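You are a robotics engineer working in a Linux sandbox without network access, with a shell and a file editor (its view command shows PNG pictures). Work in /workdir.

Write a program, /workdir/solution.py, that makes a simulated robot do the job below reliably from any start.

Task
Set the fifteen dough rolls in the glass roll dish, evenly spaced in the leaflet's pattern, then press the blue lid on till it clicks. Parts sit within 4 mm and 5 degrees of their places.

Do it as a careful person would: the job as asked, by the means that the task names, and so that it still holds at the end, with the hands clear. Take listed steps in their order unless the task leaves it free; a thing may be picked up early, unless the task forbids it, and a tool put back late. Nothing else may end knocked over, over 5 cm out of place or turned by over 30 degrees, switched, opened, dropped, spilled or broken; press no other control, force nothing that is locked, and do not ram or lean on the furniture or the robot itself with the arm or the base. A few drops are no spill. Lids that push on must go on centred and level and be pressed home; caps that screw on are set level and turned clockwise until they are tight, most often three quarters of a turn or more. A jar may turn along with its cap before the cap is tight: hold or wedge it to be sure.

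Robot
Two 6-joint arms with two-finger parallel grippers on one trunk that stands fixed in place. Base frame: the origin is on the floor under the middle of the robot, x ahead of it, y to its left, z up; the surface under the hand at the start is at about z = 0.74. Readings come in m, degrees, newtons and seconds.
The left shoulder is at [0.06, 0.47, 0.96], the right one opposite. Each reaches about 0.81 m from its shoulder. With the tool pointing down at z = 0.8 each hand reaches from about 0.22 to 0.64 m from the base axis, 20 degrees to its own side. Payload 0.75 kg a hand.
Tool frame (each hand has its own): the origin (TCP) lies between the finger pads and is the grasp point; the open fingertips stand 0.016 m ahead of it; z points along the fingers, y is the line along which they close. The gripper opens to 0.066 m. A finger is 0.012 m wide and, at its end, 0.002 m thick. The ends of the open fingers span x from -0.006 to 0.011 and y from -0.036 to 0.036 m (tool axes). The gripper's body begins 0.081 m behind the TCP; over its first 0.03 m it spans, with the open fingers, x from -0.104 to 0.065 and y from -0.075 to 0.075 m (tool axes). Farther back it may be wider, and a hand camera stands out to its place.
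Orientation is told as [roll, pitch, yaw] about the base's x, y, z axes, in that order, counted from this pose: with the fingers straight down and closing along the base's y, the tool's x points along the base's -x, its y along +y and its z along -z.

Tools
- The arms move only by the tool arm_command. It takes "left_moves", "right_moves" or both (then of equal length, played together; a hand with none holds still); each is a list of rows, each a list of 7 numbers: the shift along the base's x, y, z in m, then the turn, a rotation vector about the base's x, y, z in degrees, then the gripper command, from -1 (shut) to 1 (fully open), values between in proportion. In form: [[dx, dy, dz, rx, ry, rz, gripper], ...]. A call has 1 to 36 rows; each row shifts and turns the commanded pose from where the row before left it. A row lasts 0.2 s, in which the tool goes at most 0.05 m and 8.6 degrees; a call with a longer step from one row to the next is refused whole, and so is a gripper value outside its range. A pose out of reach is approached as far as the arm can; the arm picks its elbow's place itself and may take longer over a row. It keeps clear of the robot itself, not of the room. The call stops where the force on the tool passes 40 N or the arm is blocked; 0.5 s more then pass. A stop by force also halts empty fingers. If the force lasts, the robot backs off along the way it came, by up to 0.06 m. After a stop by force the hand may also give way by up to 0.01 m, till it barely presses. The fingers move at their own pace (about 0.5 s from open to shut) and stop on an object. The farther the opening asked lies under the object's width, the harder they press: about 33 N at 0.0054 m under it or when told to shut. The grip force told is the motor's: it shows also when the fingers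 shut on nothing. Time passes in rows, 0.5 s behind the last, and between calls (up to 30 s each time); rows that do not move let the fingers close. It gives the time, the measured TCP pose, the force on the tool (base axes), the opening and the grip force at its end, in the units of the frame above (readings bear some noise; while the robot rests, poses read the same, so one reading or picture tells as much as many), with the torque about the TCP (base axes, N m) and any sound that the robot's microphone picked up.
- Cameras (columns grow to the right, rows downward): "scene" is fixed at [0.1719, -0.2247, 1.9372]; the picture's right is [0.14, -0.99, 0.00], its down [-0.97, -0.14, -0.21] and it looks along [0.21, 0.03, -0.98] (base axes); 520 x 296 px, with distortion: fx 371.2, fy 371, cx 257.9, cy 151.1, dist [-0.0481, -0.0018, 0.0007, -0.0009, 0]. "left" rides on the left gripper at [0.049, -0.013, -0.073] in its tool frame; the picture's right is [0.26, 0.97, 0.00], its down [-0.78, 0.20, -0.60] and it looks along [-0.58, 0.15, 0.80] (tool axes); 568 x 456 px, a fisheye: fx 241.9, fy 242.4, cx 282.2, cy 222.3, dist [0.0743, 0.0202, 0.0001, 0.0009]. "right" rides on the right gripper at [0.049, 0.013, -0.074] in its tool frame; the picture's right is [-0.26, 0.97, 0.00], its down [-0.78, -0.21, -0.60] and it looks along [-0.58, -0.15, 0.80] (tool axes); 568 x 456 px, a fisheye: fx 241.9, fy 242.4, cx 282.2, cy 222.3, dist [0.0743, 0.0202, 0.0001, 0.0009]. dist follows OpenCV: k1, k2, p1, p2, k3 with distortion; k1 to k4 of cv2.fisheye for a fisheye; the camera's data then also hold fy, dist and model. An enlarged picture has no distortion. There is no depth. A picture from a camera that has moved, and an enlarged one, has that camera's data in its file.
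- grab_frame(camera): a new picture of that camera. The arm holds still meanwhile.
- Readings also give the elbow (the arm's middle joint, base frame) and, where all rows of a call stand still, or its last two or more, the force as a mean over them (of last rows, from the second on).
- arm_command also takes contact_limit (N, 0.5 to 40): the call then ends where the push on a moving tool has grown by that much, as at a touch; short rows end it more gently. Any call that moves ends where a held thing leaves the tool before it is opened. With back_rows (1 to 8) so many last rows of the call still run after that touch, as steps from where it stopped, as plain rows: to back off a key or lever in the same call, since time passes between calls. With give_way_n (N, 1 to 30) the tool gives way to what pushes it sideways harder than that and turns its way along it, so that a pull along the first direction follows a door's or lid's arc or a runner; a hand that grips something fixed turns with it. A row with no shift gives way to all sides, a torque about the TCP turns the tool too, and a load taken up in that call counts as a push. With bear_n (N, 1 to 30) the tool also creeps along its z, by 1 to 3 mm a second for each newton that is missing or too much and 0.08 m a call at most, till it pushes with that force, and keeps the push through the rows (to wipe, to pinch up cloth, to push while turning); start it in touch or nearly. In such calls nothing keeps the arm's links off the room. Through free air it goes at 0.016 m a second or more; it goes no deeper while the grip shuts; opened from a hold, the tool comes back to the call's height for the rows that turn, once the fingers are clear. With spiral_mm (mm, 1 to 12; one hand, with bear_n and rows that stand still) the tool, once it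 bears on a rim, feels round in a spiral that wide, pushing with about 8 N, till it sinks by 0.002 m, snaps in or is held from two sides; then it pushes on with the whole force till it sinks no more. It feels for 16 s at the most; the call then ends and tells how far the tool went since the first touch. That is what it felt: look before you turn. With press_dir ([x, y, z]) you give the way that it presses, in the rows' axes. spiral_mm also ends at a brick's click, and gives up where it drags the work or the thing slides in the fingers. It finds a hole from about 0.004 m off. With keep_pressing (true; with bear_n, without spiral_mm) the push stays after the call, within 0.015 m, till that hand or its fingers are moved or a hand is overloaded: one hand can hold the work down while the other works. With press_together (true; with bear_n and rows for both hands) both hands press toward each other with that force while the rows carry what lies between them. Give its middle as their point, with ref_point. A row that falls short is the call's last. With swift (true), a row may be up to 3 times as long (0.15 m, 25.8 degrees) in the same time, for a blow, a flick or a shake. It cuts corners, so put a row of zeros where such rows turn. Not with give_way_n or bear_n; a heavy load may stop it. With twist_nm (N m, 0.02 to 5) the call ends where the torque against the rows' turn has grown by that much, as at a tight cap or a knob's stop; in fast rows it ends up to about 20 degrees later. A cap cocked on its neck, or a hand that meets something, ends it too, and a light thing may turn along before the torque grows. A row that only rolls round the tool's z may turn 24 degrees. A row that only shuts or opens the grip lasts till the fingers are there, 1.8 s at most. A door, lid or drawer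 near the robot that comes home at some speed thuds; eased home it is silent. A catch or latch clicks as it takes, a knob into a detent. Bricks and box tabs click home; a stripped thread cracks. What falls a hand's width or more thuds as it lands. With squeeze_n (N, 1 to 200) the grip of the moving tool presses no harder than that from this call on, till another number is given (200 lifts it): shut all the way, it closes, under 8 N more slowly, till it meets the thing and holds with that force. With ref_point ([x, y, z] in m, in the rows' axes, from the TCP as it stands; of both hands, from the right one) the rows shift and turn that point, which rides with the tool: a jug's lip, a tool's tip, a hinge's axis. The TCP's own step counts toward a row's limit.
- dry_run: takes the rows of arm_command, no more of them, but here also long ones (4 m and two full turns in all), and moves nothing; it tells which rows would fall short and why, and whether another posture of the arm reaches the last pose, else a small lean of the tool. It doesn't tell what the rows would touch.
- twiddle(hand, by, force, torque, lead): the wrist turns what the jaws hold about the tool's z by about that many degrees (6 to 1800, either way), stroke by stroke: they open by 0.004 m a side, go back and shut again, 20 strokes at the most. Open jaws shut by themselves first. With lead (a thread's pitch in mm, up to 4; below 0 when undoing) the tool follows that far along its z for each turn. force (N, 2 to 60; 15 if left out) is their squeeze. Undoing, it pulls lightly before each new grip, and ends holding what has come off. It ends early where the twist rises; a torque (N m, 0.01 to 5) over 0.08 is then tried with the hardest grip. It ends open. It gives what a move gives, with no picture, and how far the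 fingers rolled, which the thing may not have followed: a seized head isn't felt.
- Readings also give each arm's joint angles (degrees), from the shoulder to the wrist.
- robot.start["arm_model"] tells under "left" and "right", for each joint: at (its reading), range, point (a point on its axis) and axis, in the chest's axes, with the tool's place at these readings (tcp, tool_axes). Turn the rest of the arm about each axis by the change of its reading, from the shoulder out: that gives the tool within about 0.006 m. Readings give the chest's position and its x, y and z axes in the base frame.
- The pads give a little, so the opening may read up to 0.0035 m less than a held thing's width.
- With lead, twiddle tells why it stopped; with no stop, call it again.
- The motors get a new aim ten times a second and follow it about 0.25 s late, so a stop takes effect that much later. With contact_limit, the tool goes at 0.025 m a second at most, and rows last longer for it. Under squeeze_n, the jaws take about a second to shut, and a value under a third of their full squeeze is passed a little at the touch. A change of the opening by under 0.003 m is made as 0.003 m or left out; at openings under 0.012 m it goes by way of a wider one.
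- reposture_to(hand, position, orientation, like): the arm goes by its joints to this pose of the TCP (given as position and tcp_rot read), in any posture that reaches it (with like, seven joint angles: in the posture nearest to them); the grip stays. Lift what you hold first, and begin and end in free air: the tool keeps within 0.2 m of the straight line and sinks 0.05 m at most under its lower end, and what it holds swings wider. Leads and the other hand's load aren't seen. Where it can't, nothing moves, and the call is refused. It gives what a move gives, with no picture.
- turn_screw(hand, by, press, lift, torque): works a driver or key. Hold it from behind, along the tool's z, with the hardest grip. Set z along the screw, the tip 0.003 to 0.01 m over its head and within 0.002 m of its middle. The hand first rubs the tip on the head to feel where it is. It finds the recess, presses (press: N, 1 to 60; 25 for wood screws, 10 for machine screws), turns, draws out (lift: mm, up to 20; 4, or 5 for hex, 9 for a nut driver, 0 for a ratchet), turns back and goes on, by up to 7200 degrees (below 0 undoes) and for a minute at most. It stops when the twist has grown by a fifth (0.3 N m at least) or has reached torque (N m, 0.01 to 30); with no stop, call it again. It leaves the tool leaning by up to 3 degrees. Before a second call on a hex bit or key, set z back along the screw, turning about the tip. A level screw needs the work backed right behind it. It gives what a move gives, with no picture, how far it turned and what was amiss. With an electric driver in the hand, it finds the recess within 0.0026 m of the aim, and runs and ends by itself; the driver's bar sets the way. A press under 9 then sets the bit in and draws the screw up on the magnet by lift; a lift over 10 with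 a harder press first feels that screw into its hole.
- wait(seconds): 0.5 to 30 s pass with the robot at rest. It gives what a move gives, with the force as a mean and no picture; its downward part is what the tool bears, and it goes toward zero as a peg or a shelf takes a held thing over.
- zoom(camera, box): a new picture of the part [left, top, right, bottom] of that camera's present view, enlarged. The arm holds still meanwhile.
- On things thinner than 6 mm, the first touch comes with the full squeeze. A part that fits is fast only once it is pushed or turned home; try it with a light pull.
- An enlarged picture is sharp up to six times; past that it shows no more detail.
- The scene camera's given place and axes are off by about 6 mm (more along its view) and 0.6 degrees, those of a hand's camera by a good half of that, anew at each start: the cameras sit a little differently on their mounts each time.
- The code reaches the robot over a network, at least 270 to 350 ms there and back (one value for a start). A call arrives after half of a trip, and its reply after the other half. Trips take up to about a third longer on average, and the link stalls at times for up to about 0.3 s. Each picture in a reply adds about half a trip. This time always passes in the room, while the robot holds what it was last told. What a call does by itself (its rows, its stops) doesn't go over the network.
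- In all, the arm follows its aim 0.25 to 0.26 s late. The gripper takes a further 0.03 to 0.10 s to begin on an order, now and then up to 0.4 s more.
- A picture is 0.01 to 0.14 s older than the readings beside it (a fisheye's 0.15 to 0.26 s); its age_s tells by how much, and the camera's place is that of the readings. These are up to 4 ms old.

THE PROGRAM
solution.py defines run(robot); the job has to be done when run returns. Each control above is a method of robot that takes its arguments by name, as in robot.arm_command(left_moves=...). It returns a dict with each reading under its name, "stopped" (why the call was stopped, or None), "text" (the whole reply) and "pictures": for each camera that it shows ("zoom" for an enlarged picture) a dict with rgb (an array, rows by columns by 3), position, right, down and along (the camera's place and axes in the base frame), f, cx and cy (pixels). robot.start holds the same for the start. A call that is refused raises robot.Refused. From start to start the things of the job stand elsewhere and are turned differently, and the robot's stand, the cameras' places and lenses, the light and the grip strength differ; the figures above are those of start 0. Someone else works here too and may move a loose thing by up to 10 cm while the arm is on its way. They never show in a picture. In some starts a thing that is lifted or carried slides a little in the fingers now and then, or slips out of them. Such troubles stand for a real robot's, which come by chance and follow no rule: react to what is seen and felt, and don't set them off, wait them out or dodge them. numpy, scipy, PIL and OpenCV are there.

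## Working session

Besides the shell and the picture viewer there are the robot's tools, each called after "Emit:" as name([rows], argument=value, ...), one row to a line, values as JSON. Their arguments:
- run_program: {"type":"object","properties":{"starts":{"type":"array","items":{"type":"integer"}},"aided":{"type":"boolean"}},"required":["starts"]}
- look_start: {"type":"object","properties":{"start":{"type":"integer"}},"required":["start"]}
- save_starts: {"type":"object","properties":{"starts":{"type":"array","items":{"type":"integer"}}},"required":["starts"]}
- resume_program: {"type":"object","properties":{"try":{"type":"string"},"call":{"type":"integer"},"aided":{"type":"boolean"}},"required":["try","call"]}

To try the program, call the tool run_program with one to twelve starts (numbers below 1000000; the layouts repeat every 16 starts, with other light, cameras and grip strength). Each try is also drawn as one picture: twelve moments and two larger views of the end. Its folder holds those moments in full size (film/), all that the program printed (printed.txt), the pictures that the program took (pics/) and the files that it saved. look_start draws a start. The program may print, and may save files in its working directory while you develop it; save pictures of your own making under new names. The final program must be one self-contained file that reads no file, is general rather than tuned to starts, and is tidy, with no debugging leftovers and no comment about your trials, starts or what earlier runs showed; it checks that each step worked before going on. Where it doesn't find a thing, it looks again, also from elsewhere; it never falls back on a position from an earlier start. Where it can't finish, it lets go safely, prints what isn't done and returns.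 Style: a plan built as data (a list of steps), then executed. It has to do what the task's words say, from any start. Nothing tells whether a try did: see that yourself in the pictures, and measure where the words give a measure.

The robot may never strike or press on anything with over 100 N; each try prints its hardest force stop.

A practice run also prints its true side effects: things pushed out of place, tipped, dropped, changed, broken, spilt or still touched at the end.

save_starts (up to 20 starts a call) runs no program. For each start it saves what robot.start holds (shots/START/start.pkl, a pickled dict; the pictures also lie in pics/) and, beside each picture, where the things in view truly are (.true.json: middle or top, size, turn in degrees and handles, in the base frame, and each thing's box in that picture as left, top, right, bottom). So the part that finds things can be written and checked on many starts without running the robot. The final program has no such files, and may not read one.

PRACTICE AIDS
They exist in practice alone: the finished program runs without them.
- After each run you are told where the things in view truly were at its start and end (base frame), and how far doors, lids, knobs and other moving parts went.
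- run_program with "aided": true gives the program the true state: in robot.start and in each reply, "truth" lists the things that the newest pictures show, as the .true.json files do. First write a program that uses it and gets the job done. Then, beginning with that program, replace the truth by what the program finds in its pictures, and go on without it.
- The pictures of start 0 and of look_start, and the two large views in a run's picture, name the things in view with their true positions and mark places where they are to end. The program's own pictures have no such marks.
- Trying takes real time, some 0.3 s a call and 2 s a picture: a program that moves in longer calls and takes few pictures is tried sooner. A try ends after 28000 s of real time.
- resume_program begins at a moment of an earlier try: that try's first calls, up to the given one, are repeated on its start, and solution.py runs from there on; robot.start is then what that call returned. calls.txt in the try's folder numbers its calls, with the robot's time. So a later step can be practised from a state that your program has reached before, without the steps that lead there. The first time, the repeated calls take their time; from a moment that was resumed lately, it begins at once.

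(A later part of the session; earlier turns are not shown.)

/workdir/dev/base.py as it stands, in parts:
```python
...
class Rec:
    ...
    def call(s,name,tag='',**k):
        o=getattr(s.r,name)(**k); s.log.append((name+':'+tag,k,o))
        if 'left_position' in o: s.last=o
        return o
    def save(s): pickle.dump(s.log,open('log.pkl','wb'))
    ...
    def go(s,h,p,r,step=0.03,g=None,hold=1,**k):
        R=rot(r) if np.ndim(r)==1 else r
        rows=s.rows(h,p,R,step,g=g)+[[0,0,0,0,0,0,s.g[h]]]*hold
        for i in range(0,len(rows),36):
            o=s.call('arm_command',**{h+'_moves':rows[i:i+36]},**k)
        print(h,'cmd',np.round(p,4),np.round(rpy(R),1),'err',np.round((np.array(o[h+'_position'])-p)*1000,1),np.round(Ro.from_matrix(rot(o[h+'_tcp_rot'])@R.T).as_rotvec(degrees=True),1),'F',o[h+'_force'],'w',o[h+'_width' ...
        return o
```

```bash
cd /workdir; ls runs/003_start0 runs/003_start0/*/; cut -c1-260 runs/003_start0/printed.txt | head -150 | grep -v "^left_\|^chest\|^right_" ; head -5 runs/003_start0/calls.txt
```

```text
runs/003_start0:
calls.txt
film
film.png
log.pkl
pics
printed.txt
solution.py

runs/003_start0/film/:
00_0s.png
01_5s.png
02_16s.png
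03_21s.png
04_26s.png
05_31s.png
06_41s.png
07_47s.png
08_52s.png
09_57s.png
10_66s.png
11_67s.png

runs/003_start0/pics/:
000_left.json
000_left.png
000_right.json
000_right.png
000_scene.json
000_scene.png
003_right.json
003_right.png
005_zoom.json
005_zoom.png
007_right.json
007_right.png
010_right.json
010_right.png
012_right.json
012_right.png
070_right.json
070_right.png
071_scene.json
071_scene.png
072_zoom.json
072_zoom.png
073_zoom.json
073_zoom.png
dict_keys(['stopped', 'text', 'time_s', 'left_position', 'left_tcp_rot', 'left_force', 'left_moment', 'left_width', 'left_gripper_force', 'left_joint angles', 'left_elbow', 'right_position', 'right_tcp_rot', 'right_force', 'right_moment', 'right_width', 'right
left cmd [0.35 0.3  1.05] [0. 0. 0.] err [-1.1  2.1  1. ] [-0.   0.8  0.1] F [6.9, -3.8, 2.8] w 0.066 None t 2.7 []
time_s: 2.7
left joints allow a turn about the tool's z of: [200.0, -140.0]
dict_keys(['stopped', 'text', 'time_s', 'left_position', 'left_tcp_rot', 'left_force', 'left_moment', 'left_width', 'left_gripper_force', 'left_joint angles', 'left_elbow', 'right_position', 'right_tcp_rot', 'right_force', 'right_moment', 'right_width', 'right
right cmd [ 0.35 -0.26  1.  ] [0. 0. 0.] err [ 1.   0.5 -1.8] [-0.1  0.7 -0.2] F [7.3, 6.3, 2.0] w 0.066 None t 4.7 []
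1.57 times; it has an f, cx and cy of its own
{'position': array([ 0.3039, -0.2465,  1.0726]), 'right': array([ 0.2593,  0.9658, -0.0059]), 'down': array([ 0.7817, -0.2063,  0.5885]), 'along': array([ 0.5671, -0.1571, -0.8085]), 'f': 379.4, 'cx': 212.2, 'cy': 33.0, 'age_s': 0.219} (568, 568, 3)
right cmd [ 0.33 -0.26  0.95] [ 0. 25.  0.] err [-2.9 -1.3  3. ] [-0.  -0.1 -0.4] F [-7.4, -3.3, -3.3] w 0.066 None t 7.7 []
taken
right cmd [ 0.35 -0.26  0.85] [0. 0. 0.] err [-1.1 -1.3  1.4] [ 0.3  0.4 -0.2] F [5.7, 3.8, -1.2] w 0.066 None t 10.2 []
right cmd [ 0.35 -0.26  0.79] [0. 0. 0.] err [-1.2 -1.6  5.6] [ 0.8 -0.4  0.1] F [0.4, 0.2, 2.5] w 0.066 None t 12.1 []
right cmd [ 0.351 -0.26   0.79 ] [0. 0. 0.] err [-2.7 -2.   4.3] [ 0.7 -0.2  0.1] F [-3.9, -2.0, 0.9] w 0.066 None t 13.6 []
right cmd [ 0.352 -0.26   0.79 ] [0. 0. 0.] err [-3.7 -2.1  4. ] [ 0.6 -0.2  0.1] F [-3.9, -2.8, 1.8] w 0.066 None t 14.6 []
right cmd [ 0.353 -0.26   0.79 ] [0. 0. 0.] err [-4.2 -2.9  2.9] [0.5 0.  0.1] F [-6.4, -4.6, 2.6] w 0.066 None t 15.7 []
right cmd [ 0.354 -0.26   0.79 ] [0. 0. 0.] err [-5.  -2.7  3. ] [0.5 0.  0. ] F [-5.1, -3.9, 2.2] w 0.066 None t 16.7 []
right cmd [ 0.356 -0.26   0.79 ] [0. 0. 0.] err [-4.3 -3.8  2.9] [0.5 0.  0. ] F [-6.2, -4.0, 1.1] w 0.066 None t 17.7 []
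right cmd [ 0.358 -0.26   0.79 ] [0. 0. 0.] err [-5.1 -3.5  2. ] [ 0.5  0.1 -0. ] F [-6.5, -3.1, 1.1] w 0.066 None t 18.7 []
right cmd [ 0.357 -0.26   0.79 ] [0. 0. 0.] err [-3.8 -3.5  2.1] [ 0.5  0.1 -0. ] F [-3.2, -2.0, 0.0] w 0.066 None t 19.8 []
right cmd [ 0.356 -0.26   0.79 ] [0. 0. 0.] err [-2.7 -3.4  2.2] [ 0.5  0.1 -0. ] F [-0.6, -1.0, -0.3] w 0.066 None t 20.8 []
right cmd [ 0.355 -0.26   0.79 ] [0. 0. 0.] err [-1.9 -3.   2.2] [0.5 0.1 0.1] F [1.8, 1.1, -1.5] w 0.066 None t 21.9 []
right cmd [ 0.354 -0.26   0.79 ] [0. 0. 0.] err [-1.3 -2.5  2.1] [0.5 0.1 0.1] F [3.3, 1.9, -0.5] w 0.066 None t 22.9 []
right cmd [ 0.352 -0.26   0.79 ] [0. 0. 0.] err [-1.5 -2.5  1.3] [0.3 0.3 0.1] F [5.3, 3.0, -1.8] w 0.066 None t 23.9 []
right cmd [ 0.35 -0.26  0.79] [0. 0. 0.] err [-2.1 -2.4  0.2] [0.3 0.4 0.1] F [5.1, 4.1, -2.5] w 0.066 None t 24.9 []
right cmd [ 0.348 -0.26   0.79 ] [0. 0. 0.] err [-2.1 -2.4 -0.8] [0.2 0.5 0.1] F [5.6, 3.9, -3.8] w 0.066 None t 26.0 []
right cmd [ 0.346 -0.26   0.79 ] [0. 0. 0.] err [-2.3 -2.4 -1.6] [0.1 0.6 0.1] F [6.9, 3.4, -4.2] w 0.066 None t 27.0 []
right cmd [ 0.35 -0.26  0.79] [0. 0. 0.] err [-5.8 -3.  -1.8] [0.2 0.5 0.1] F [-2.8, -1.7, -1.6] w 0.066 None t 28.0 []
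right cmd [ 0.35  -0.259  0.79 ] [0. 0. 0.] err [-5.5 -4.1 -1.7] [0.2 0.5 0.1] F [-1.7, -1.1, -1.4] w 0.066 None t 29.0 []
right cmd [ 0.35  -0.258  0.79 ] [0. 0. 0.] err [-5.4 -4.4 -1. ] [0.2 0.5 0.1] F [-3.6, -2.5, -2.3] w 0.066 None t 30.1 []
right cmd [ 0.35  -0.257  0.79 ] [0. 0. 0.] err [-5.4 -4.6 -0.7] [0.2 0.5 0.1] F [-3.3, -2.5, -1.7] w 0.066 None t 31.1 []
right cmd [ 0.35  -0.256  0.79 ] [0. 0. 0.] err [-4.7 -4.8 -0.2] [0.3 0.4 0.1] F [-3.8, -2.4, -1.5] w 0.066 None t 32.1 []
right cmd [ 0.35  -0.254  0.79 ] [0. 0. 0.] err [-5.  -4.3  0.5] [0.3 0.3 0.1] F [-3.8, -3.5, 0.1] w 0.066 None t 33.1 []
right cmd [ 0.35  -0.252  0.79 ] [0. 0. 0.] err [-4.8 -3.4  1.8] [ 0.4  0.2 -0. ] F [-5.1, -3.5, 0.3] w 0.066 None t 34.1 []
right cmd [ 0.35  -0.253  0.79 ] [0. 0. 0.] err [-4.7 -2.2  2. ] [ 0.4  0.2 -0. ] F [-1.8, -1.2, 0.5] w 0.066 None t 35.2 []
right cmd [ 0.35  -0.254  0.79 ] [0. 0. 0.] err [-4.6 -1.1  2.1] [ 0.4  0.2 -0. ] F [-1.2, -0.2, -0.7] w 0.066 None t 36.2 []
right cmd [ 0.35  -0.255  0.79 ] [0. 0. 0.] err [-3.8 -1.1  1.9] [ 0.4  0.2 -0. ] F [0.4, 0.3, -0.3] w 0.066 None t 37.2 []
right cmd [ 0.35  -0.256  0.79 ] [0. 0. 0.] err [-2.8 -1.2  2.2] [ 0.4  0.2 -0. ] F [-0.4, 0.2, 0.4] w 0.066 None t 38.3 []
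right cmd [ 0.35  -0.258  0.79 ] [0. 0. 0.] err [-1.7 -0.5  2.2] [ 0.4  0.1 -0. ] F [3.9, 2.8, -0.6] w 0.066 None t 39.3 []
right cmd [ 0.35 -0.26  0.79] [0. 0. 0.] err [-0.9 -1.1  1.5] [0.4 0.2 0.1] F [4.6, 3.2, -1.7] w 0.066 None t 40.3 []
right cmd [ 0.35  -0.262  0.79 ] [0. 0. 0.] err [-2.2 -1.   0.4] [0.3 0.3 0.1] F [5.7, 4.3, -2.7] w 0.066 None t 41.3 []
right cmd [ 0.35  -0.264  0.79 ] [0. 0. 0.] err [-2.4 -1.4 -0.6] [ 0.2  0.4 -0. ] F [6.0, 5.0, -3.3] w 0.066 None t 42.3 []
right cmd [ 0.35 -0.26  0.79] [0. 0. 0.] err [-3.4 -4.2 -0.4] [0.2 0.4 0.1] F [1.2, 0.5, -3.9] w 0.066 None t 43.4 []
right cmd [ 0.35  -0.26   0.791] [0. 0. 0.] err [-3.3 -4.2 -1.2] [0.2 0.4 0.1] F [0.7, 0.8, -2.5] w 0.066 None t 44.5 []
right cmd [ 0.35  -0.26   0.792] [0. 0. 0.] err [-3.8 -3.9 -2.1] [0.2 0.5 0.1] F [1.8, 0.8, -4.1] w 0.066 None t 45.5 []
right cmd [ 0.35  -0.26   0.793] [0. 0. 0.] err [-4.6 -4.2 -2.8] [0.1 0.7 0.1] F [2.1, 2.0, -5.4] w 0.066 None t 46.5 []
right cmd [ 0.35  -0.26   0.794] [0. 0. 0.] err [-4.6 -4.2 -3.2] [-0.   0.7  0.1] F [2.3, 1.4, -5.2] w 0.066 None t 47.6 []
right cmd [ 0.35  -0.26   0.796] [0. 0. 0.] err [-4.9 -4.4 -3.5] [-0.   0.7  0.1] F [1.9, 1.5, -5.9] w 0.066 None t 48.6 []
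right cmd [ 0.35  -0.26   0.798] [0. 0. 0.] err [-5.6 -4.6 -4.4] [-0.1  0.9  0.1] F [1.8, 0.9, -5.5] w 0.066 None t 49.6 []
right cmd [ 0.35  -0.26   0.797] [0. 0. 0.] err [-5.4 -4.5 -3.2] [-0.1  0.9  0.1] F [1.3, 0.9, -4.7] w 0.066 None t 50.7 []
right cmd [ 0.35  -0.26   0.796] [0. 0. 0.] err [-5.3 -4.3 -1.9] [-0.   0.8  0.1] F [-0.8, -1.0, -4.8] w 0.066 None t 51.7 []
right cmd [ 0.35  -0.26   0.795] [0. 0. 0.] err [-5.  -3.5 -0.9] [-0.   0.7  0.1] F [1.6, 0.7, -2.6] w 0.066 None t 52.7 []
right cmd [ 0.35  -0.26   0.794] [0. 0. 0.] err [-4.6 -3.2  0.2] [0.1 0.6 0.1] F [0.1, -0.3, -0.6] w 0.066 None t 53.8 []
right cmd [ 0.35  -0.26   0.792] [0. 0. 0.] err [-3.5 -2.8  2.4] [0.3 0.3 0.1] F [-0.2, -0.7, 1.2] w 0.066 None t 54.8 []
right cmd [ 0.35 -0.26  0.79] [0. 0. 0.] err [-2.7 -2.   4.4] [0.5 0.1 0.1] F [-0.5, 0.4, 1.5] w 0.066 None t 55.8 []
right cmd [ 0.35  -0.26   0.788] [0. 0. 0.] err [-2.  -1.4  5. ] [ 0.6 -0.1  0.1] F [-2.2, -1.3, 2.9] w 0.066 None t 56.9 []
right cmd [ 0.35  -0.26   0.786] [0. 0. 0.] err [-1.6 -1.4  6.1] [ 0.7 -0.2  0.1] F [-0.9, -0.4, 3.7] w 0.066 None t 57.9 []
right cmd [ 0.35 -0.26  0.79] [0. 0. 0.] err [-2.1 -1.7  1.9] [0.5 0.  0.1] F [-1.0, 0.6, -0.2] w 0.066 None t 59.0 []
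right cmd [ 0.35 -0.26  0.95] [0. 0. 0.] err [-2.7 -0.1 -6.3] [-0.2  1.1  0. ] F [0.7, -0.1, -4.4] w 0.066 None t 61.2 []
right cmd [ 0.4  -0.62  0.92] [0. 0. 0.] err [-5.2  2.6  2.2] [ 1.3  0.3 -0.1] F [-7.1, 3.7, -1.7] w 0.066 None t 64.8 []
2.55 times; it has an f, cx and cy of its own
{'position': array([ 0.1719, -0.2247,  1.9372]), 'right': array([ 0.142 , -0.9899,  0.    ]), 'down': array([-0.9682, -0.1389, -0.2081]), 'along': array([ 0.206 ,  0.0295, -0.9781]), 'f': 948.4, 'cx': 202.8, 'cy': 92.5, 'age_s': 0.028} (295, 520, 3)
{'stopped': None, 'text': 'right hand would fall short: row 1 (row 1: joint 2 at its end (1 is at the shoulder); short by 0.121 m and 0.0 degrees; no clear posture reaches the last pose from here)', 'right hand would fall short': 'row 1 (row 1: joint 2 at its 
1 2.7 s arm_command
2 4.7 s arm_command
3 5.0 s grab_frame
4 5.5 s zoom
5 7.7 s arm_command
```

View /workdir/runs/003_start0/film.png

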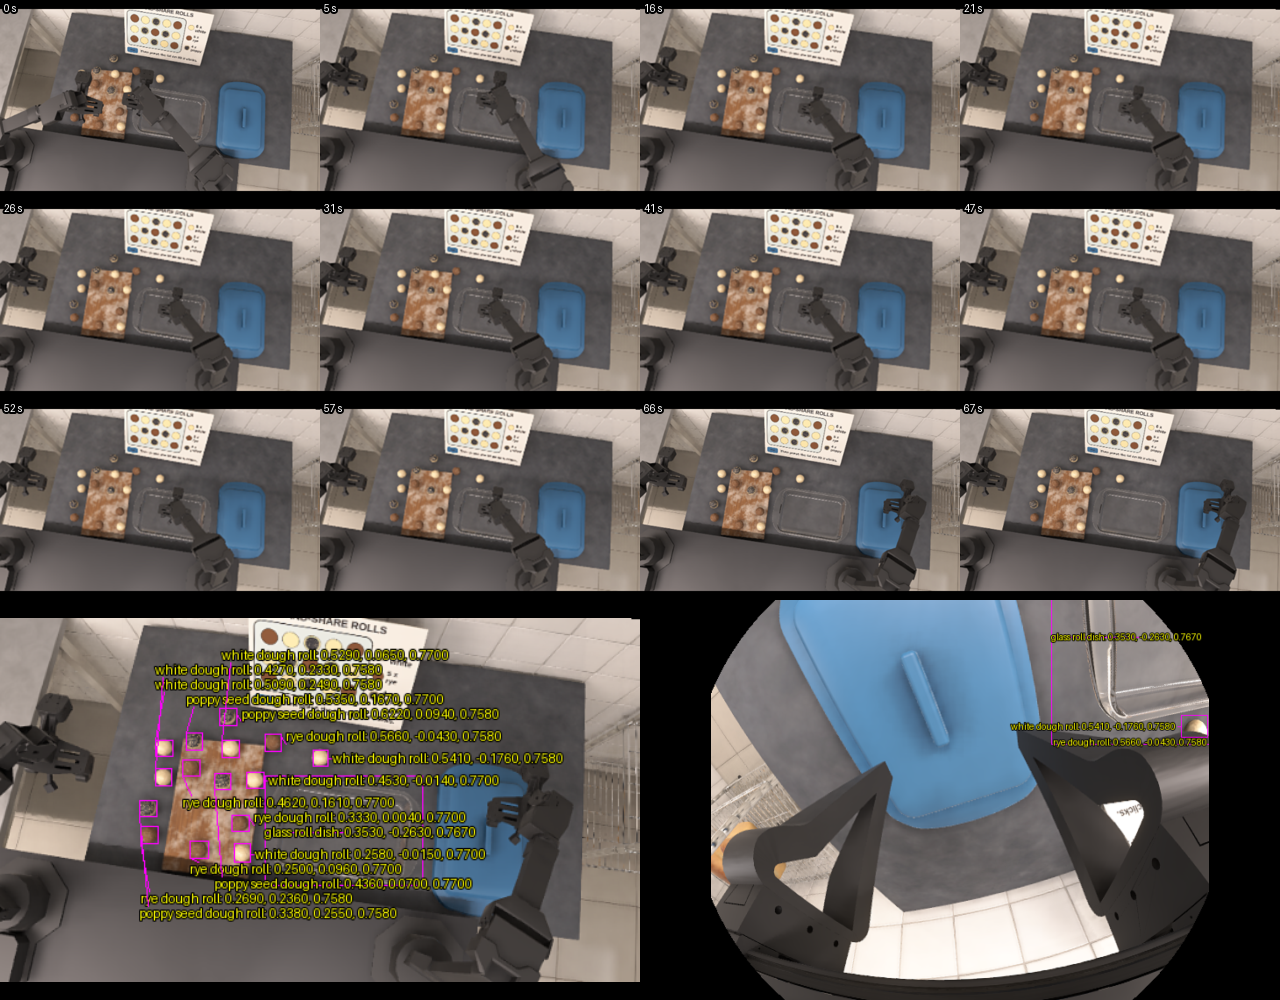

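```bash
cd /workdir && cat > dev/mont.py <<'E'
import sys,cv2,numpy as np
out,cols,sc=sys.argv[1],int(sys.argv[2]),float(sys.argv[3])
ims=[cv2.imread(f) for f in sys.argv[4:]]
ims=[cv2.resize(i,None,fx=sc,fy=sc,interpolation=cv2.INTER_CUBIC if sc>1 else cv2.INTER_AREA) for i in ims]
H=max(i.shape[0] for i in ims);W=max(i.shape[1] for i in ims)
o=np.zeros((H*((len(ims)+cols-1)//cols),W*cols,3),np.uint8)
for k,(i,f) in enumerate(zip(ims,sys.argv[4:])):
    cv2.putText(i,f.split('/')[-1][:-4],(3,14),0,0.5,(0,0,255),1)
    o[k//cols*H:k//cols*H+i.shape[0],k%cols*W:k%cols*W+i.shape[1]]=i
cv2.imwrite(out,o)
E
P=runs/003_start0/pics; python3 dev/mont.py view/a.png 2 1.4 $P/003_right.png $P/007_right.png $P/010_right.png $P/012_right.png;  python3 dev/mont.py view/b.png 3 1.0 $P/005_zoom.png $P/072_zoom.png $P/073_zoom.png
```

```text
(no output)
```

View /workdir/view/a.png

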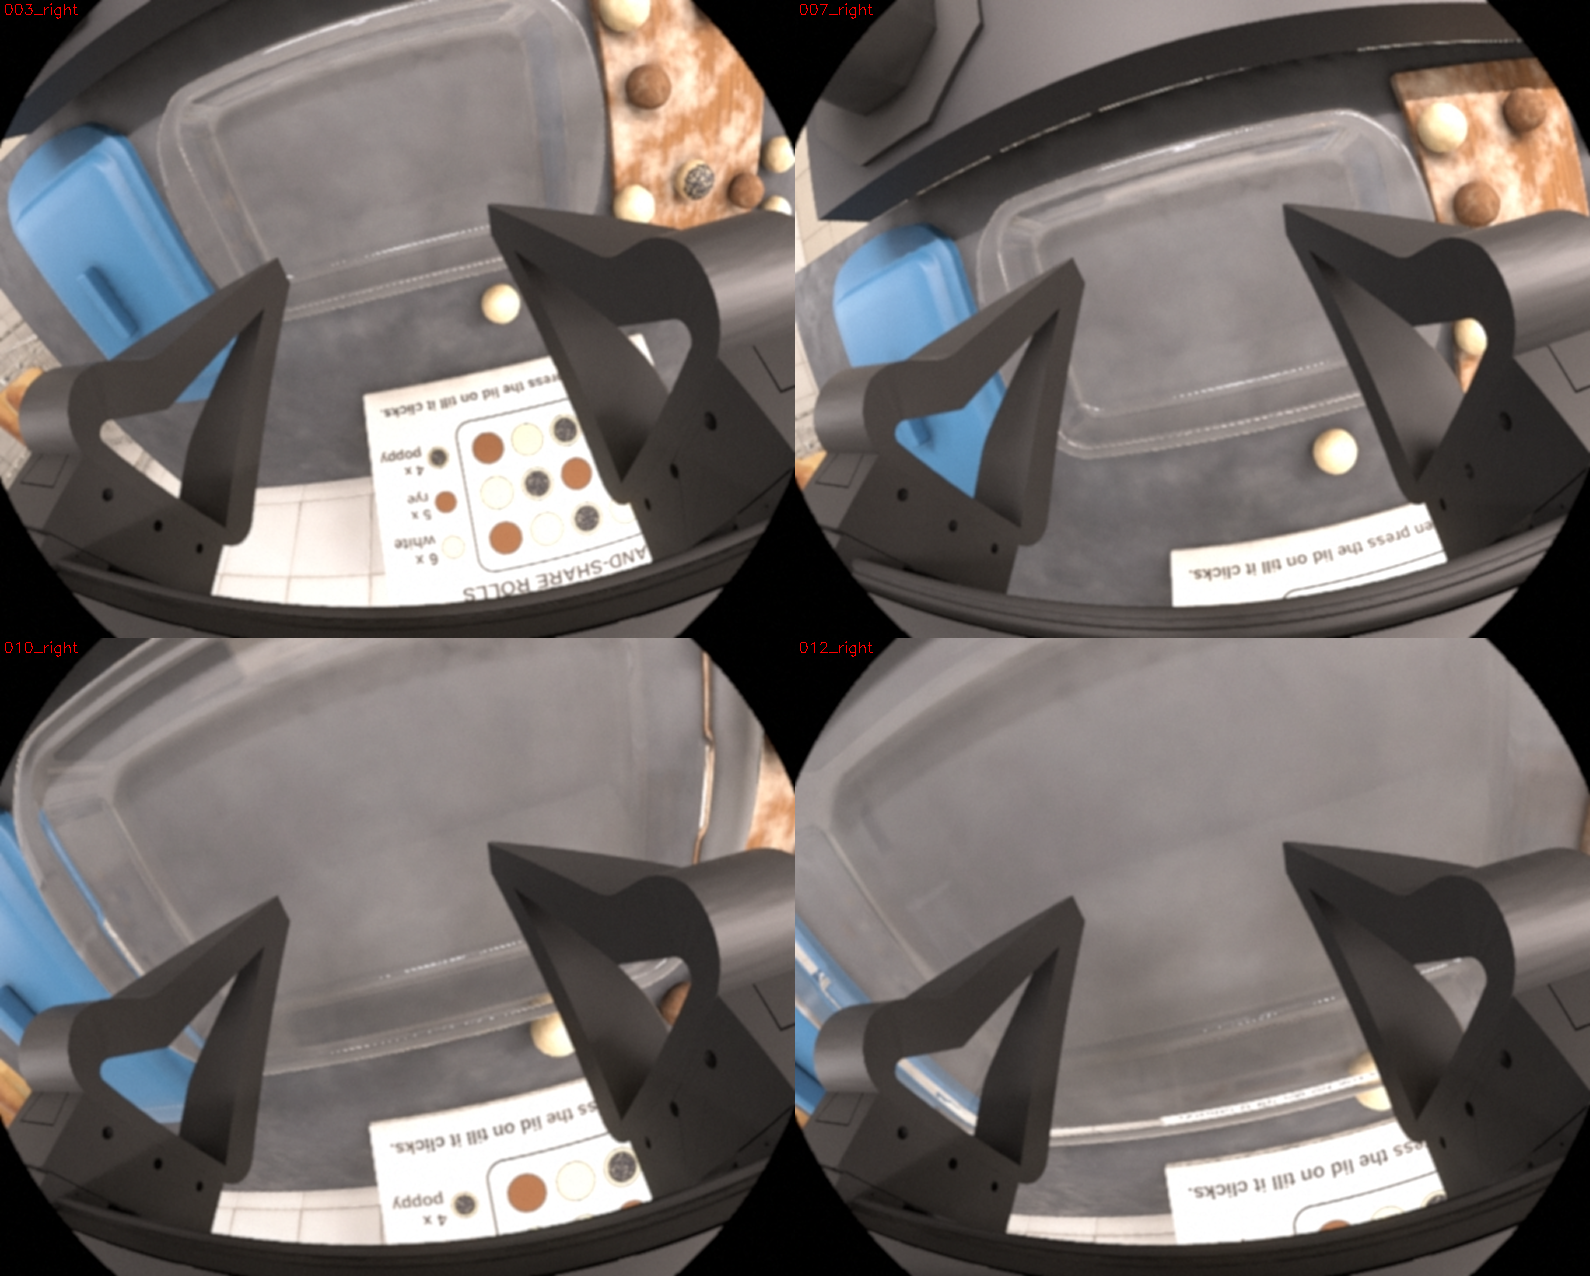

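View /workdir/view/b.png

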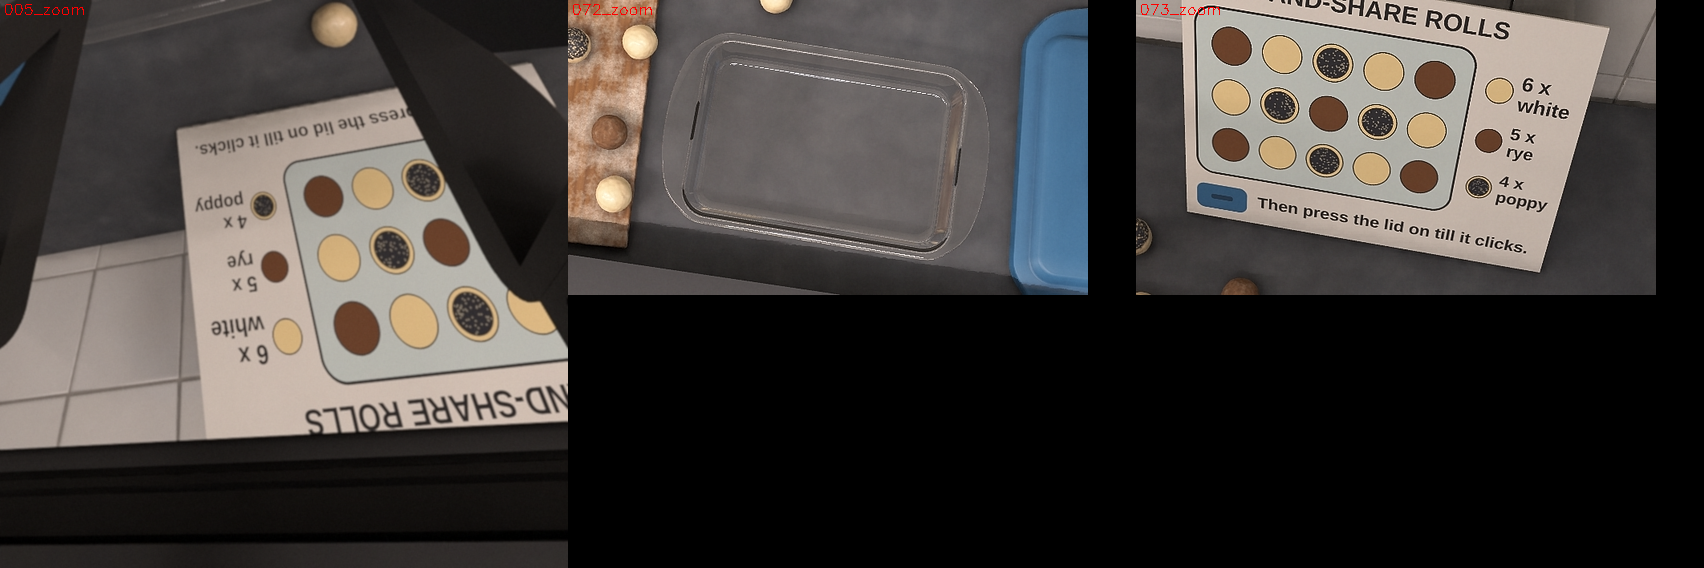

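```bash
cd /workdir && cat > dev/cam.py <<'E'
import numpy as np, cv2, pickle
from scipy.spatial.transform import Rotation as Ro
np.set_printoptions(precision=4,suppress=True,linewidth=200)
def campose(p):
    R=np.array([p['right'],p['down'],p['along']]).T
    u,_,v=np.linalg.svd(R); return u@v,np.array(p['position'],float)
def proj_cam(p,X):
    m=p.get('model'); f=p['f']; fy=p.get('fy',f)
    if m=='fisheye':
        r=np.hypot(X[...,0],X[...,1])+1e-12; t=np.arctan2(r,X[...,2]); k=p['dist']
        d=t*(1+k[0]*t**2+k[1]*t**4+k[2]*t**6+k[3]*t**8)/r
        x,y=X[...,0]*d,X[...,1]*d
    else:
        x,y=X[...,0]/X[...,2],X[...,1]/X[...,2]
        if m=='radial':
            k=p['dist']; r2=x*x+y*y; s=1+k[0]*r2+k[1]*r2**2+k[4]*r2**3
            x,y=x*s+2*k[2]*x*y+k[3]*(r2+2*x*x),y*s+k[2]*(r2+2*y*y)+2*k[3]*x*y
    return np.stack([f*x+p['cx'],fy*y+p['cy']],-1)
def proj(p,X,pose=None):
    R,t=pose or campose(p); return proj_cam(p,(np.asarray(X)-t)@R)
def ray_cam(p,uv):
    uv=np.asarray(uv,float).reshape(-1,2); f=p['f']; fy=p.get('fy',f); m=p.get('model')
    x=(uv[:,0]-p['cx'])/f; y=(uv[:,1]-p['cy'])/fy
    if m=='fisheye':
        d=np.hypot(x,y)+1e-12; t=d.copy(); k=p['dist']
        for _ in range(12): t-= (t*(1+k[0]*t**2+k[1]*t**4+k[2]*t**6+k[3]*t**8)-d)/(1+3*k[0]*t**2+5*k[1]*t**4+7*k[2]*t**6+9*k[3]*t**8)
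        return np.stack([np.sin(t)*x/d,np.sin(t)*y/d,np.cos(t)],-1)
    if m=='radial':
        q=cv2.undistortPoints(uv[:,None],np.array([[f,0,p['cx']],[0,fy,p['cy']],[0,0,1]]),np.array(p['dist']))[:,0]; x,y=q.T
    v=np.stack([x,y,np.ones_like(x)],-1); return v/np.linalg.norm(v,axis=1)[:,None]
def onplane(p,uv,z,pose=None):
    R,t=pose or campose(p); d=ray_cam(p,uv)@R.T; return t+d*((z-t[2])/d[:,2])[:,None]
def ortho(p,c,yaw,z,hx,hy,res,pose=None):
    a,b=np.meshgrid(np.arange(-hx,hx,res),np.arange(hy,-hy,-res)); cs,sn=np.cos(np.radians(yaw)),np.sin(np.radians(yaw))
    X=np.stack([c[0]+a*cs-b*sn,c[1]+a*sn+b*cs,a*0+z],-1); uv=proj(p,X,pose).astype(np.float32)
    return cv2.remap(p['rgb'],uv[...,0],uv[...,1],cv2.INTER_CUBIC)
def load(run): return pickle.load(open(f'{run}/log.pkl','rb'))
def pics(L): return [(n,k,o,c,p) for n,k,o in L for c,p in o.get('pictures',{}).items()]
def show(name,im): cv2.imwrite(f'/workdir/view/{name}.png',im[...,::-1] if im.ndim==3 else im)
E
cat > dev/leaf.py <<'E'
from cam import *
L=load('runs/003_start0'); P=pics(L)
p=P[-1][4]; im=p['rgb']
g=cv2.cvtColor(im,cv2.COLOR_RGB2HSV)
# rye discs
m=((im[...,0].astype(int)-im[...,2]>35)&(im[...,0]<150)).astype(np.uint8)
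n,lab,st,ce=cv2.connectedComponentsWithStats(m)
for i in range(1,n):
    if st[i,4]>300: print(st[i],ce[i])
from scipy.optimize import least_squares
pts=np.array([ce[i] for i in range(1,n) if st[i,4]>800 and ce[i][0]<320 and ce[i][1]<220]); print(pts)
pts=pts[np.argsort(pts[:,1])]
G=np.array([[-2,1],[2,1],[0,0],[-2,-1],[2,-1]],float)
def model(x,G):
    R=Ro.from_rotvec(x[:3]).as_matrix(); X=np.c_[G[:,0]*1.0,G[:,1]*x[6],G[:,0]*0]@R.T+x[3:6]; return proj_cam(p,X)
best=None
for a in (2.6,3.6):
    r=least_squares(lambda x:(model(x,G)-pts).ravel(),[a,0,0,0,-3,18,1]); print(r.x,r.cost)
    if best is None or r.cost<best.cost: best=r
x=best.x
a,b=np.meshgrid(np.arange(-3.3,5.5,1/150),np.arange(3,-3,-1/150))
uv=model(np.r_[x[:6],1],np.c_[a.ravel(),b.ravel()]).reshape(*a.shape,2).astype(np.float32)
o=cv2.remap(im,uv[...,0],uv[...,1],cv2.INTER_CUBIC)
gr=o.astype(float).mean(2)
from scipy.signal import find_peaks
row=gr[450-75-3:450-75+3].mean(0); print('outline x',find_peaks(-row,prominence=40)[0]/150-3.3)
col=gr[:,495+75-3:495+75+3].mean(1); print('outline y',3-find_peaks(-col,prominence=40)[0]/150)
row=gr[450-3:450+3].mean(0); print('row',find_peaks(-row,prominence=20)[0]/150-3.3)
col=gr[:,495+150-3:495+150+3].mean(1); print('col',3-find_peaks(-col,prominence=20)[0]/150)
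p2=P[-2][4]
d=ortho(p2,(0.353,-0.263),-91,0.795,0.22,0.15,1/3000)
show('a',np.vstack([o,d[:,:1320]]) if o.shape[1]==1320 else o)
E
PYTHONPATH=dev python3 dev/leaf.py
```

```text
Traceback (most recent call last):
  File "/workdir/dev/leaf.py", line 1, in <module>
    from cam import *
  File "/workdir/dev/cam.py", line 1, in <module>
    import numpy as np, cv2, pickle
ModuleNotFoundError: No module named 'cv2'
```

View /workdir/view/a.png

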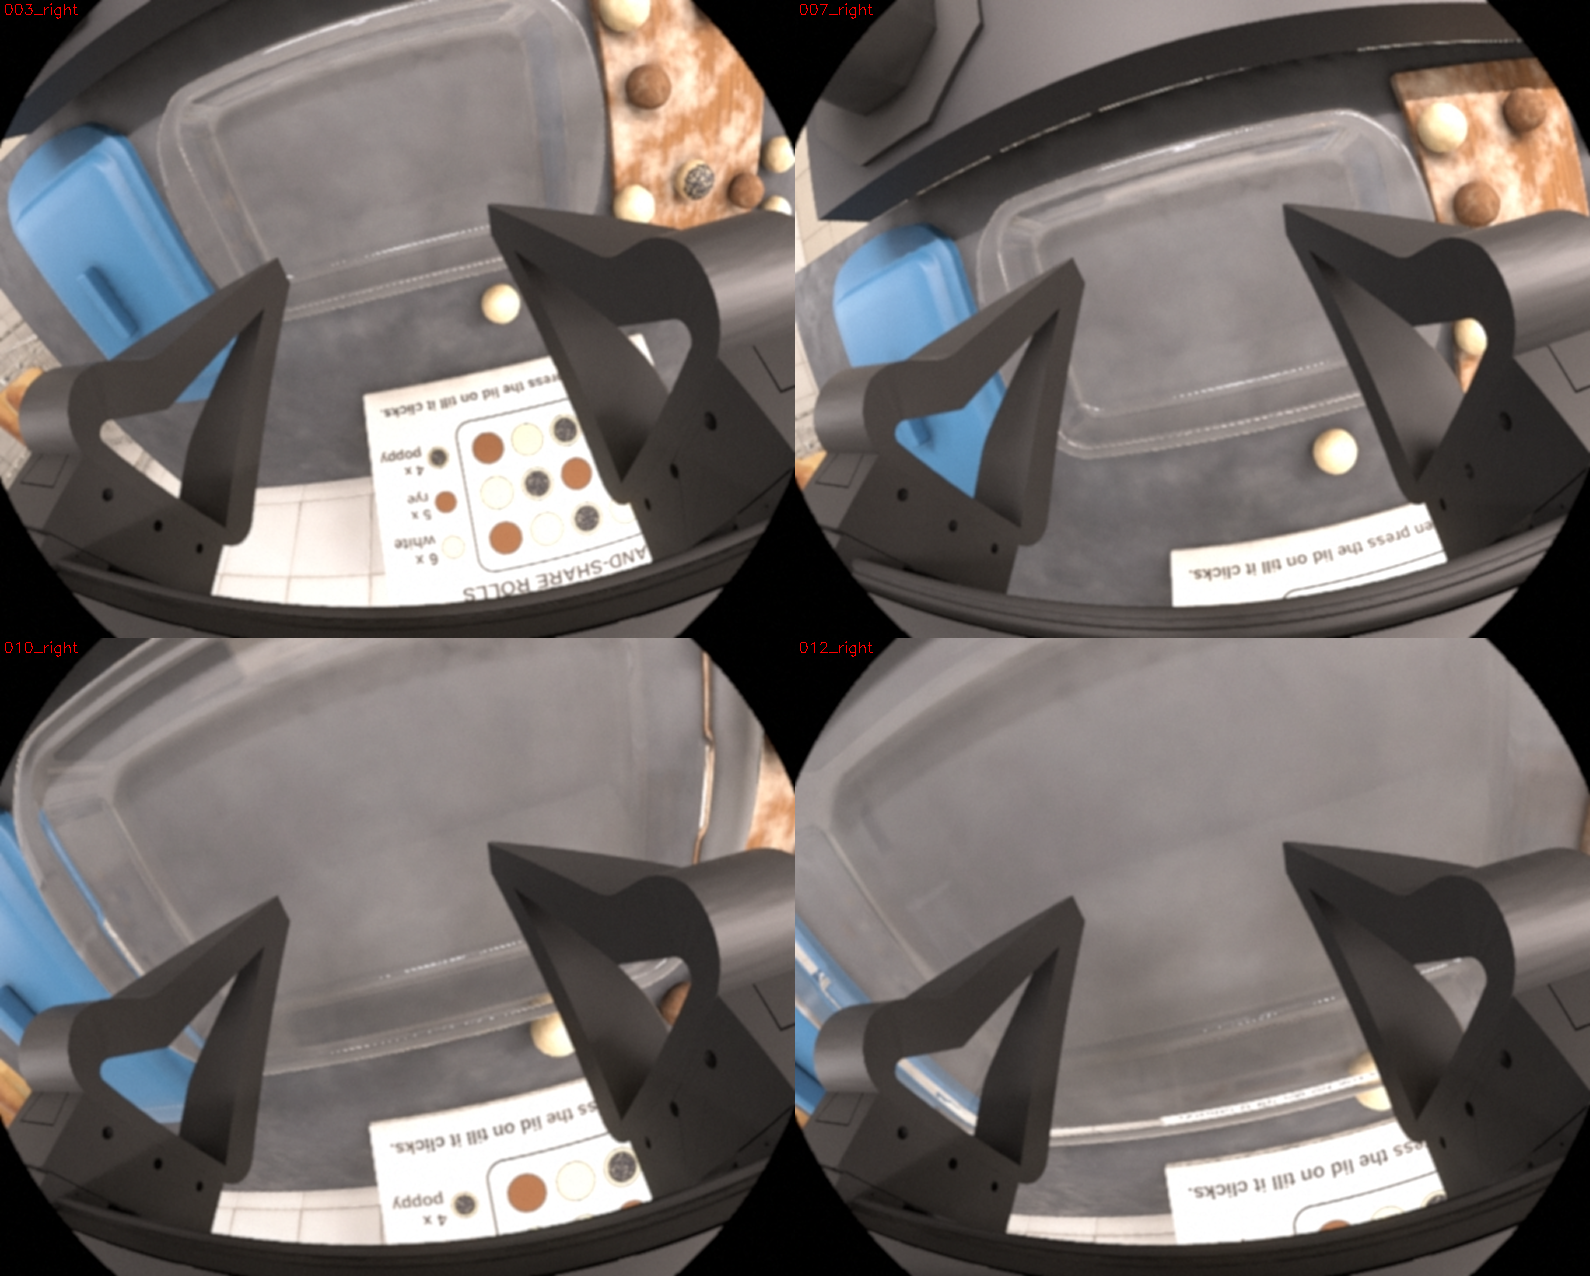

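```bash
cd /workdir && python3 dev/leaf.py
```

```text
[  77   28   38   37 1087] [95.2254 45.7351]
[ 279   62   40   36 1105] [298.5629  79.5629]
[174  97  37  34 969] [192.1352 113.2105]
[ 77 129  35  32 854] [ 94.2155 144.3642]
[340 130  25  22 443] [352.1648 140.4063]
[265 161  36  31 871] [282.5534 176.3846]
[ 86 279  34  16 424] [103.0212 287.7311]
[[ 95.2254  45.7351]
 [298.5629  79.5629]
 [192.1352 113.2105]
 [ 94.2155 144.3642]
 [282.5534 176.3846]]
[ 3.9564  0.3187 -0.2382 -0.3454 -6.6331 21.5951  1.1025] 0.0043800512138798325
[ 3.9564  0.3187 -0.2382 -0.3454 -6.6331 21.5951  1.1025] 0.004380051213881557
outline x [-2.9933 -2.72    2.72  ]
outline y [ 1.84   -1.8533 -1.9333 -2.3733 -2.4467 -2.54  ]
row [-2.92   -2.72   -2.4533 -2.3867 -1.6733 -1.6067 -1.5533 -1.3933 -1.2933 -1.0667 -0.9267 -0.8533 -0.7533 -0.6133 -0.5533 -0.3867  0.38    0.6133  0.7     0.84    0.9667  1.0467  1.1733  1.2533
  1.3     1.3867  1.6067  2.3333  2.3933  2.4467  2.72    2.94    3.0067  3.5067  4.92    4.9867]
col [ 2.4333  2.3533  2.28    2.2067  1.84    1.5467  1.4867  1.4267  0.7     0.6467  0.3867  0.2933  0.04   -0.0333 -0.3067 -0.3933 -0.4533 -0.7133 -1.4333 -1.4933 -1.8533 -1.9333 -2.38   -2.9467]
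```

View /workdir/view/a.png

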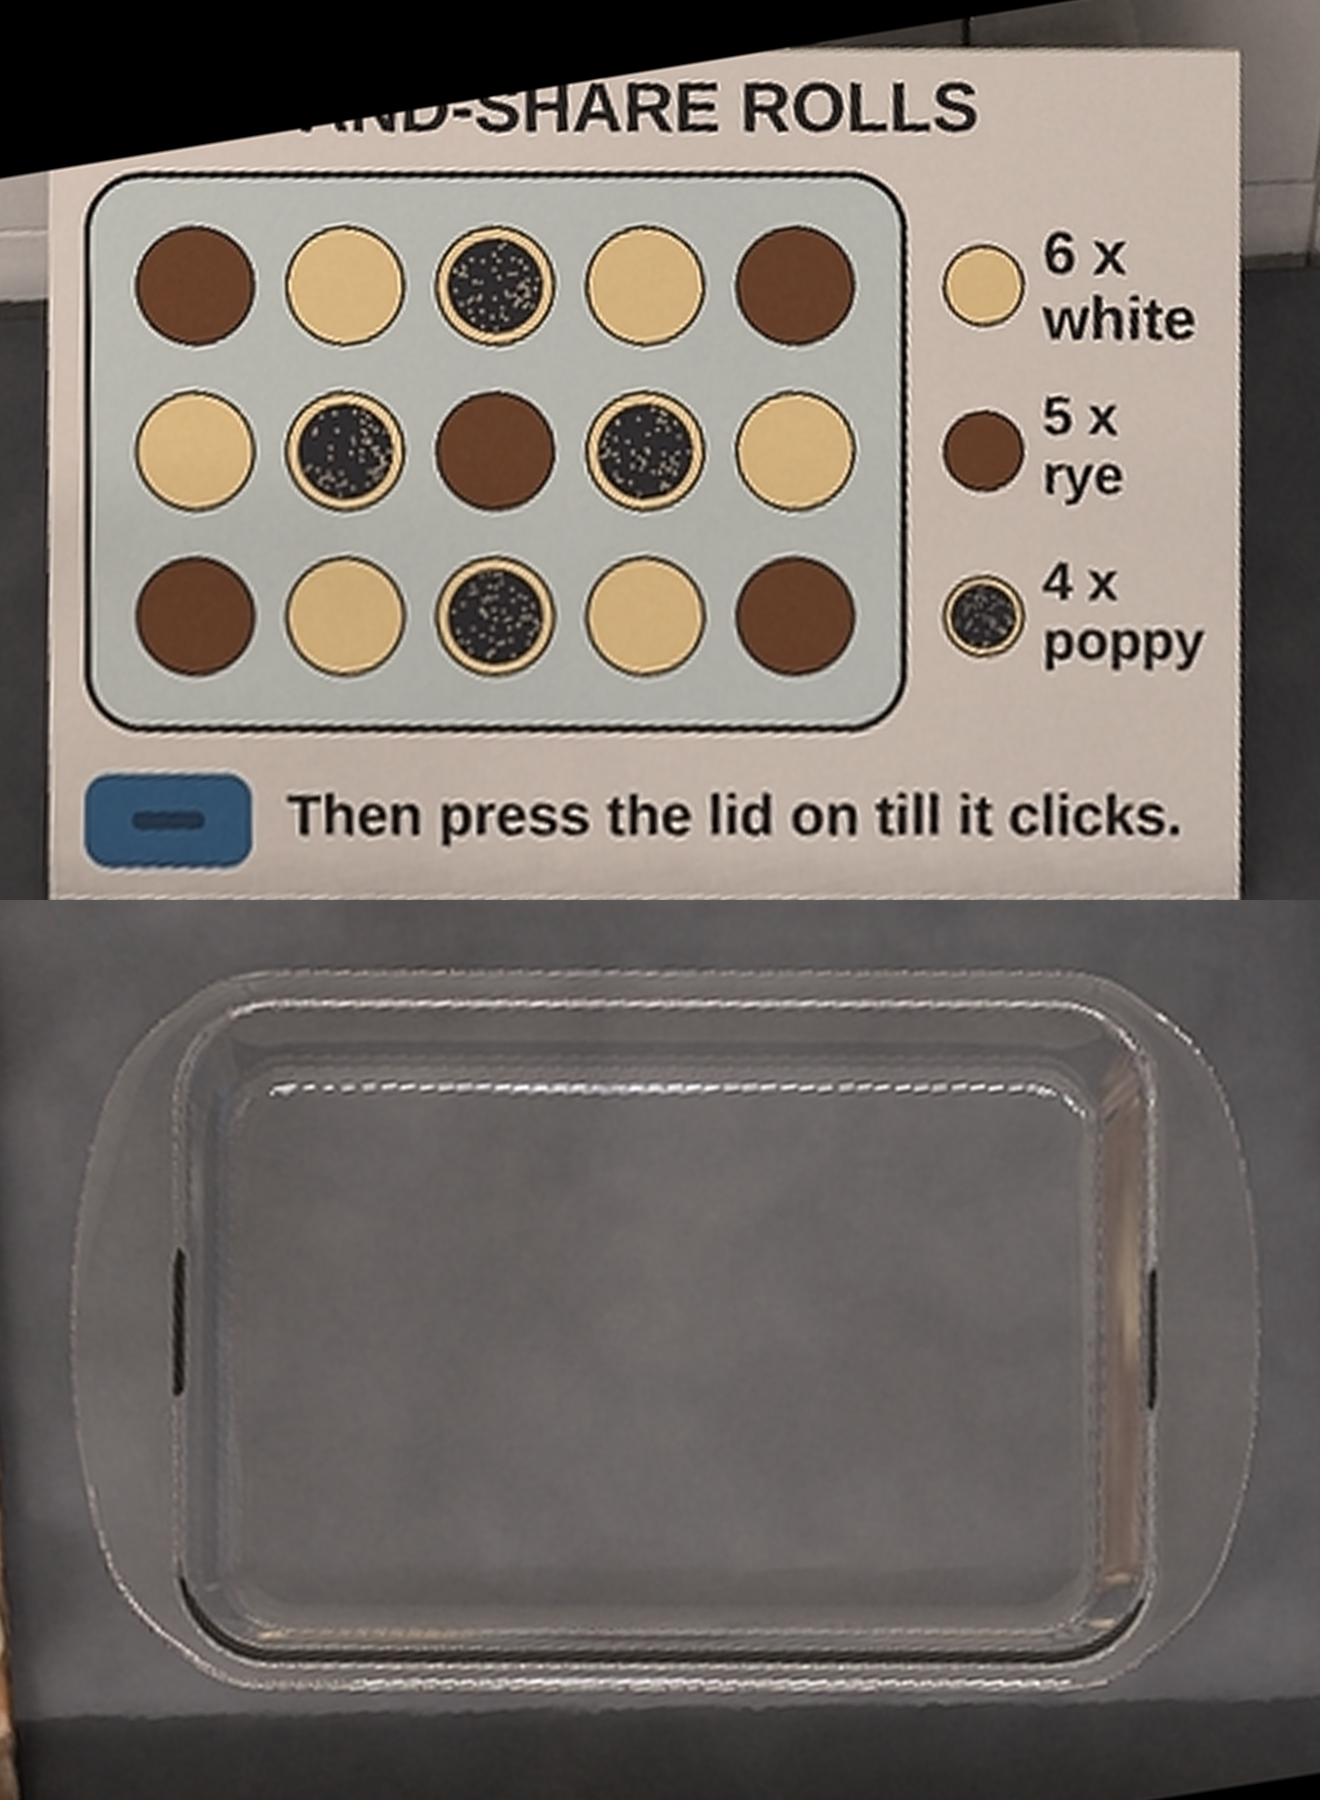

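```bash
cd /workdir && (cat dev/base.py; sed -n '1,/^def ortho/p' dev/cam.py | head -n -1) > dev/pre.py; cat dev/pre.py > solution.py; cat >> solution.py <<'E'
def zoom_at(b,X,mag,tag):
    p=b.r.start['pictures']['scene']; u,v=proj(p,np.array(X)); w,h=520/mag,296/mag
    u=np.clip(u,w/2,520-w/2); v=np.clip(v,h/2,296-h/2)
    return b.call('zoom',tag,camera='scene',box=[float(u-w/2),float(v-h/2),float(u+w/2),float(v+h/2)])
def run(robot):
    b=Rec(robot)
    D=[t for t in robot.start['truth'] if 'dish' in t['name'] and 'lid' not in t['name']][0]; c=np.array(D['centre'])
    sc=robot.start['pictures']['scene']
    if sc['position'][2]<1.3:
        b.go('left',[0.3,0.45,1.1],[0,0,0])
        b.go('right',[0.38,-0.1,0.92],[0,0,0])
        for yaw in (0,-70):
            b.go('right',[0.38,-0.1,0.92],[0,0,yaw])
            zoom_at(b,[0.38,-0.1,0.99],3,'grip')
            zoom_at(b,[0.38,-0.1,0.94],6,'grip')
        b.go('right',[0.4,-0.5,1.05],[0,0,0])
        for dx in (-0.06,0.06): zoom_at(b,c+[dx,0.12,0],6,'dish')
        zoom_at(b,c,3.5,'dish')
        zoom_at(b,[0.43,0.2,0.77],6,'rolls')
        b.save(); return
    b.go('left',[0.35,0.3,1.05],[0,0,0])
    b.go('right',[0.35,-0.7,1.0],[0,0,-30])
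    for dx in (-0.06,0.06):
        for dy in (-0.1,0.1): zoom_at(b,c+[dx,dy,0.02],6,'dish')
    for box in ([198,0,285,49],[198,30,285,79],[265,0,352,49],[265,40,352,89]):
        b.call('zoom','leaf',camera='scene',box=box)
    b.go('right',[0.35,-0.26,1.0],[0,0,0])
    rs=np.random.RandomState(1)
    for i in range(30):
        p=[rs.uniform(0.3,0.44),rs.uniform(-0.42,-0.05),rs.uniform(0.84,1.0)]
        r=[rs.uniform(-15,15),rs.uniform(-15,25),rs.uniform(-30,60)]
        b.go('right',p,r,hold=2); b.call('grab_frame','rand',camera='right')
    p=np.array([0.36,-0.2,0.88]); r=np.array([0,0,20.])
    for d in ([20,0,0,0,0,0],[0,20,0,0,0,0],[0,0,20,0,0,0],[0,0,0,8,0,0],[0,0,0,0,8,0],[0,0,0,0,0,8]):
        for s in (1,-1):
            d=np.array(d,float)
            b.go('right',p+s*d[:3]/1000,r+s*d[3:]); b.go('right',p,r,hold=2); b.call('grab_frame','back',camera='right')
    b.go('right',[0.35,-0.5,1.0],[0,0,0])
    for i in range(14):
        p=[rs.uniform(0.3,0.46),rs.uniform(0.0,0.25),rs.uniform(0.86,1.0)]
        r=[rs.uniform(-15,15),rs.uniform(-15,25),rs.uniform(-60,10)]
        b.go('left',p,r,hold=2); b.call('grab_frame','rand',camera='left')
    b.save()
E
```

```text
(no output)
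```

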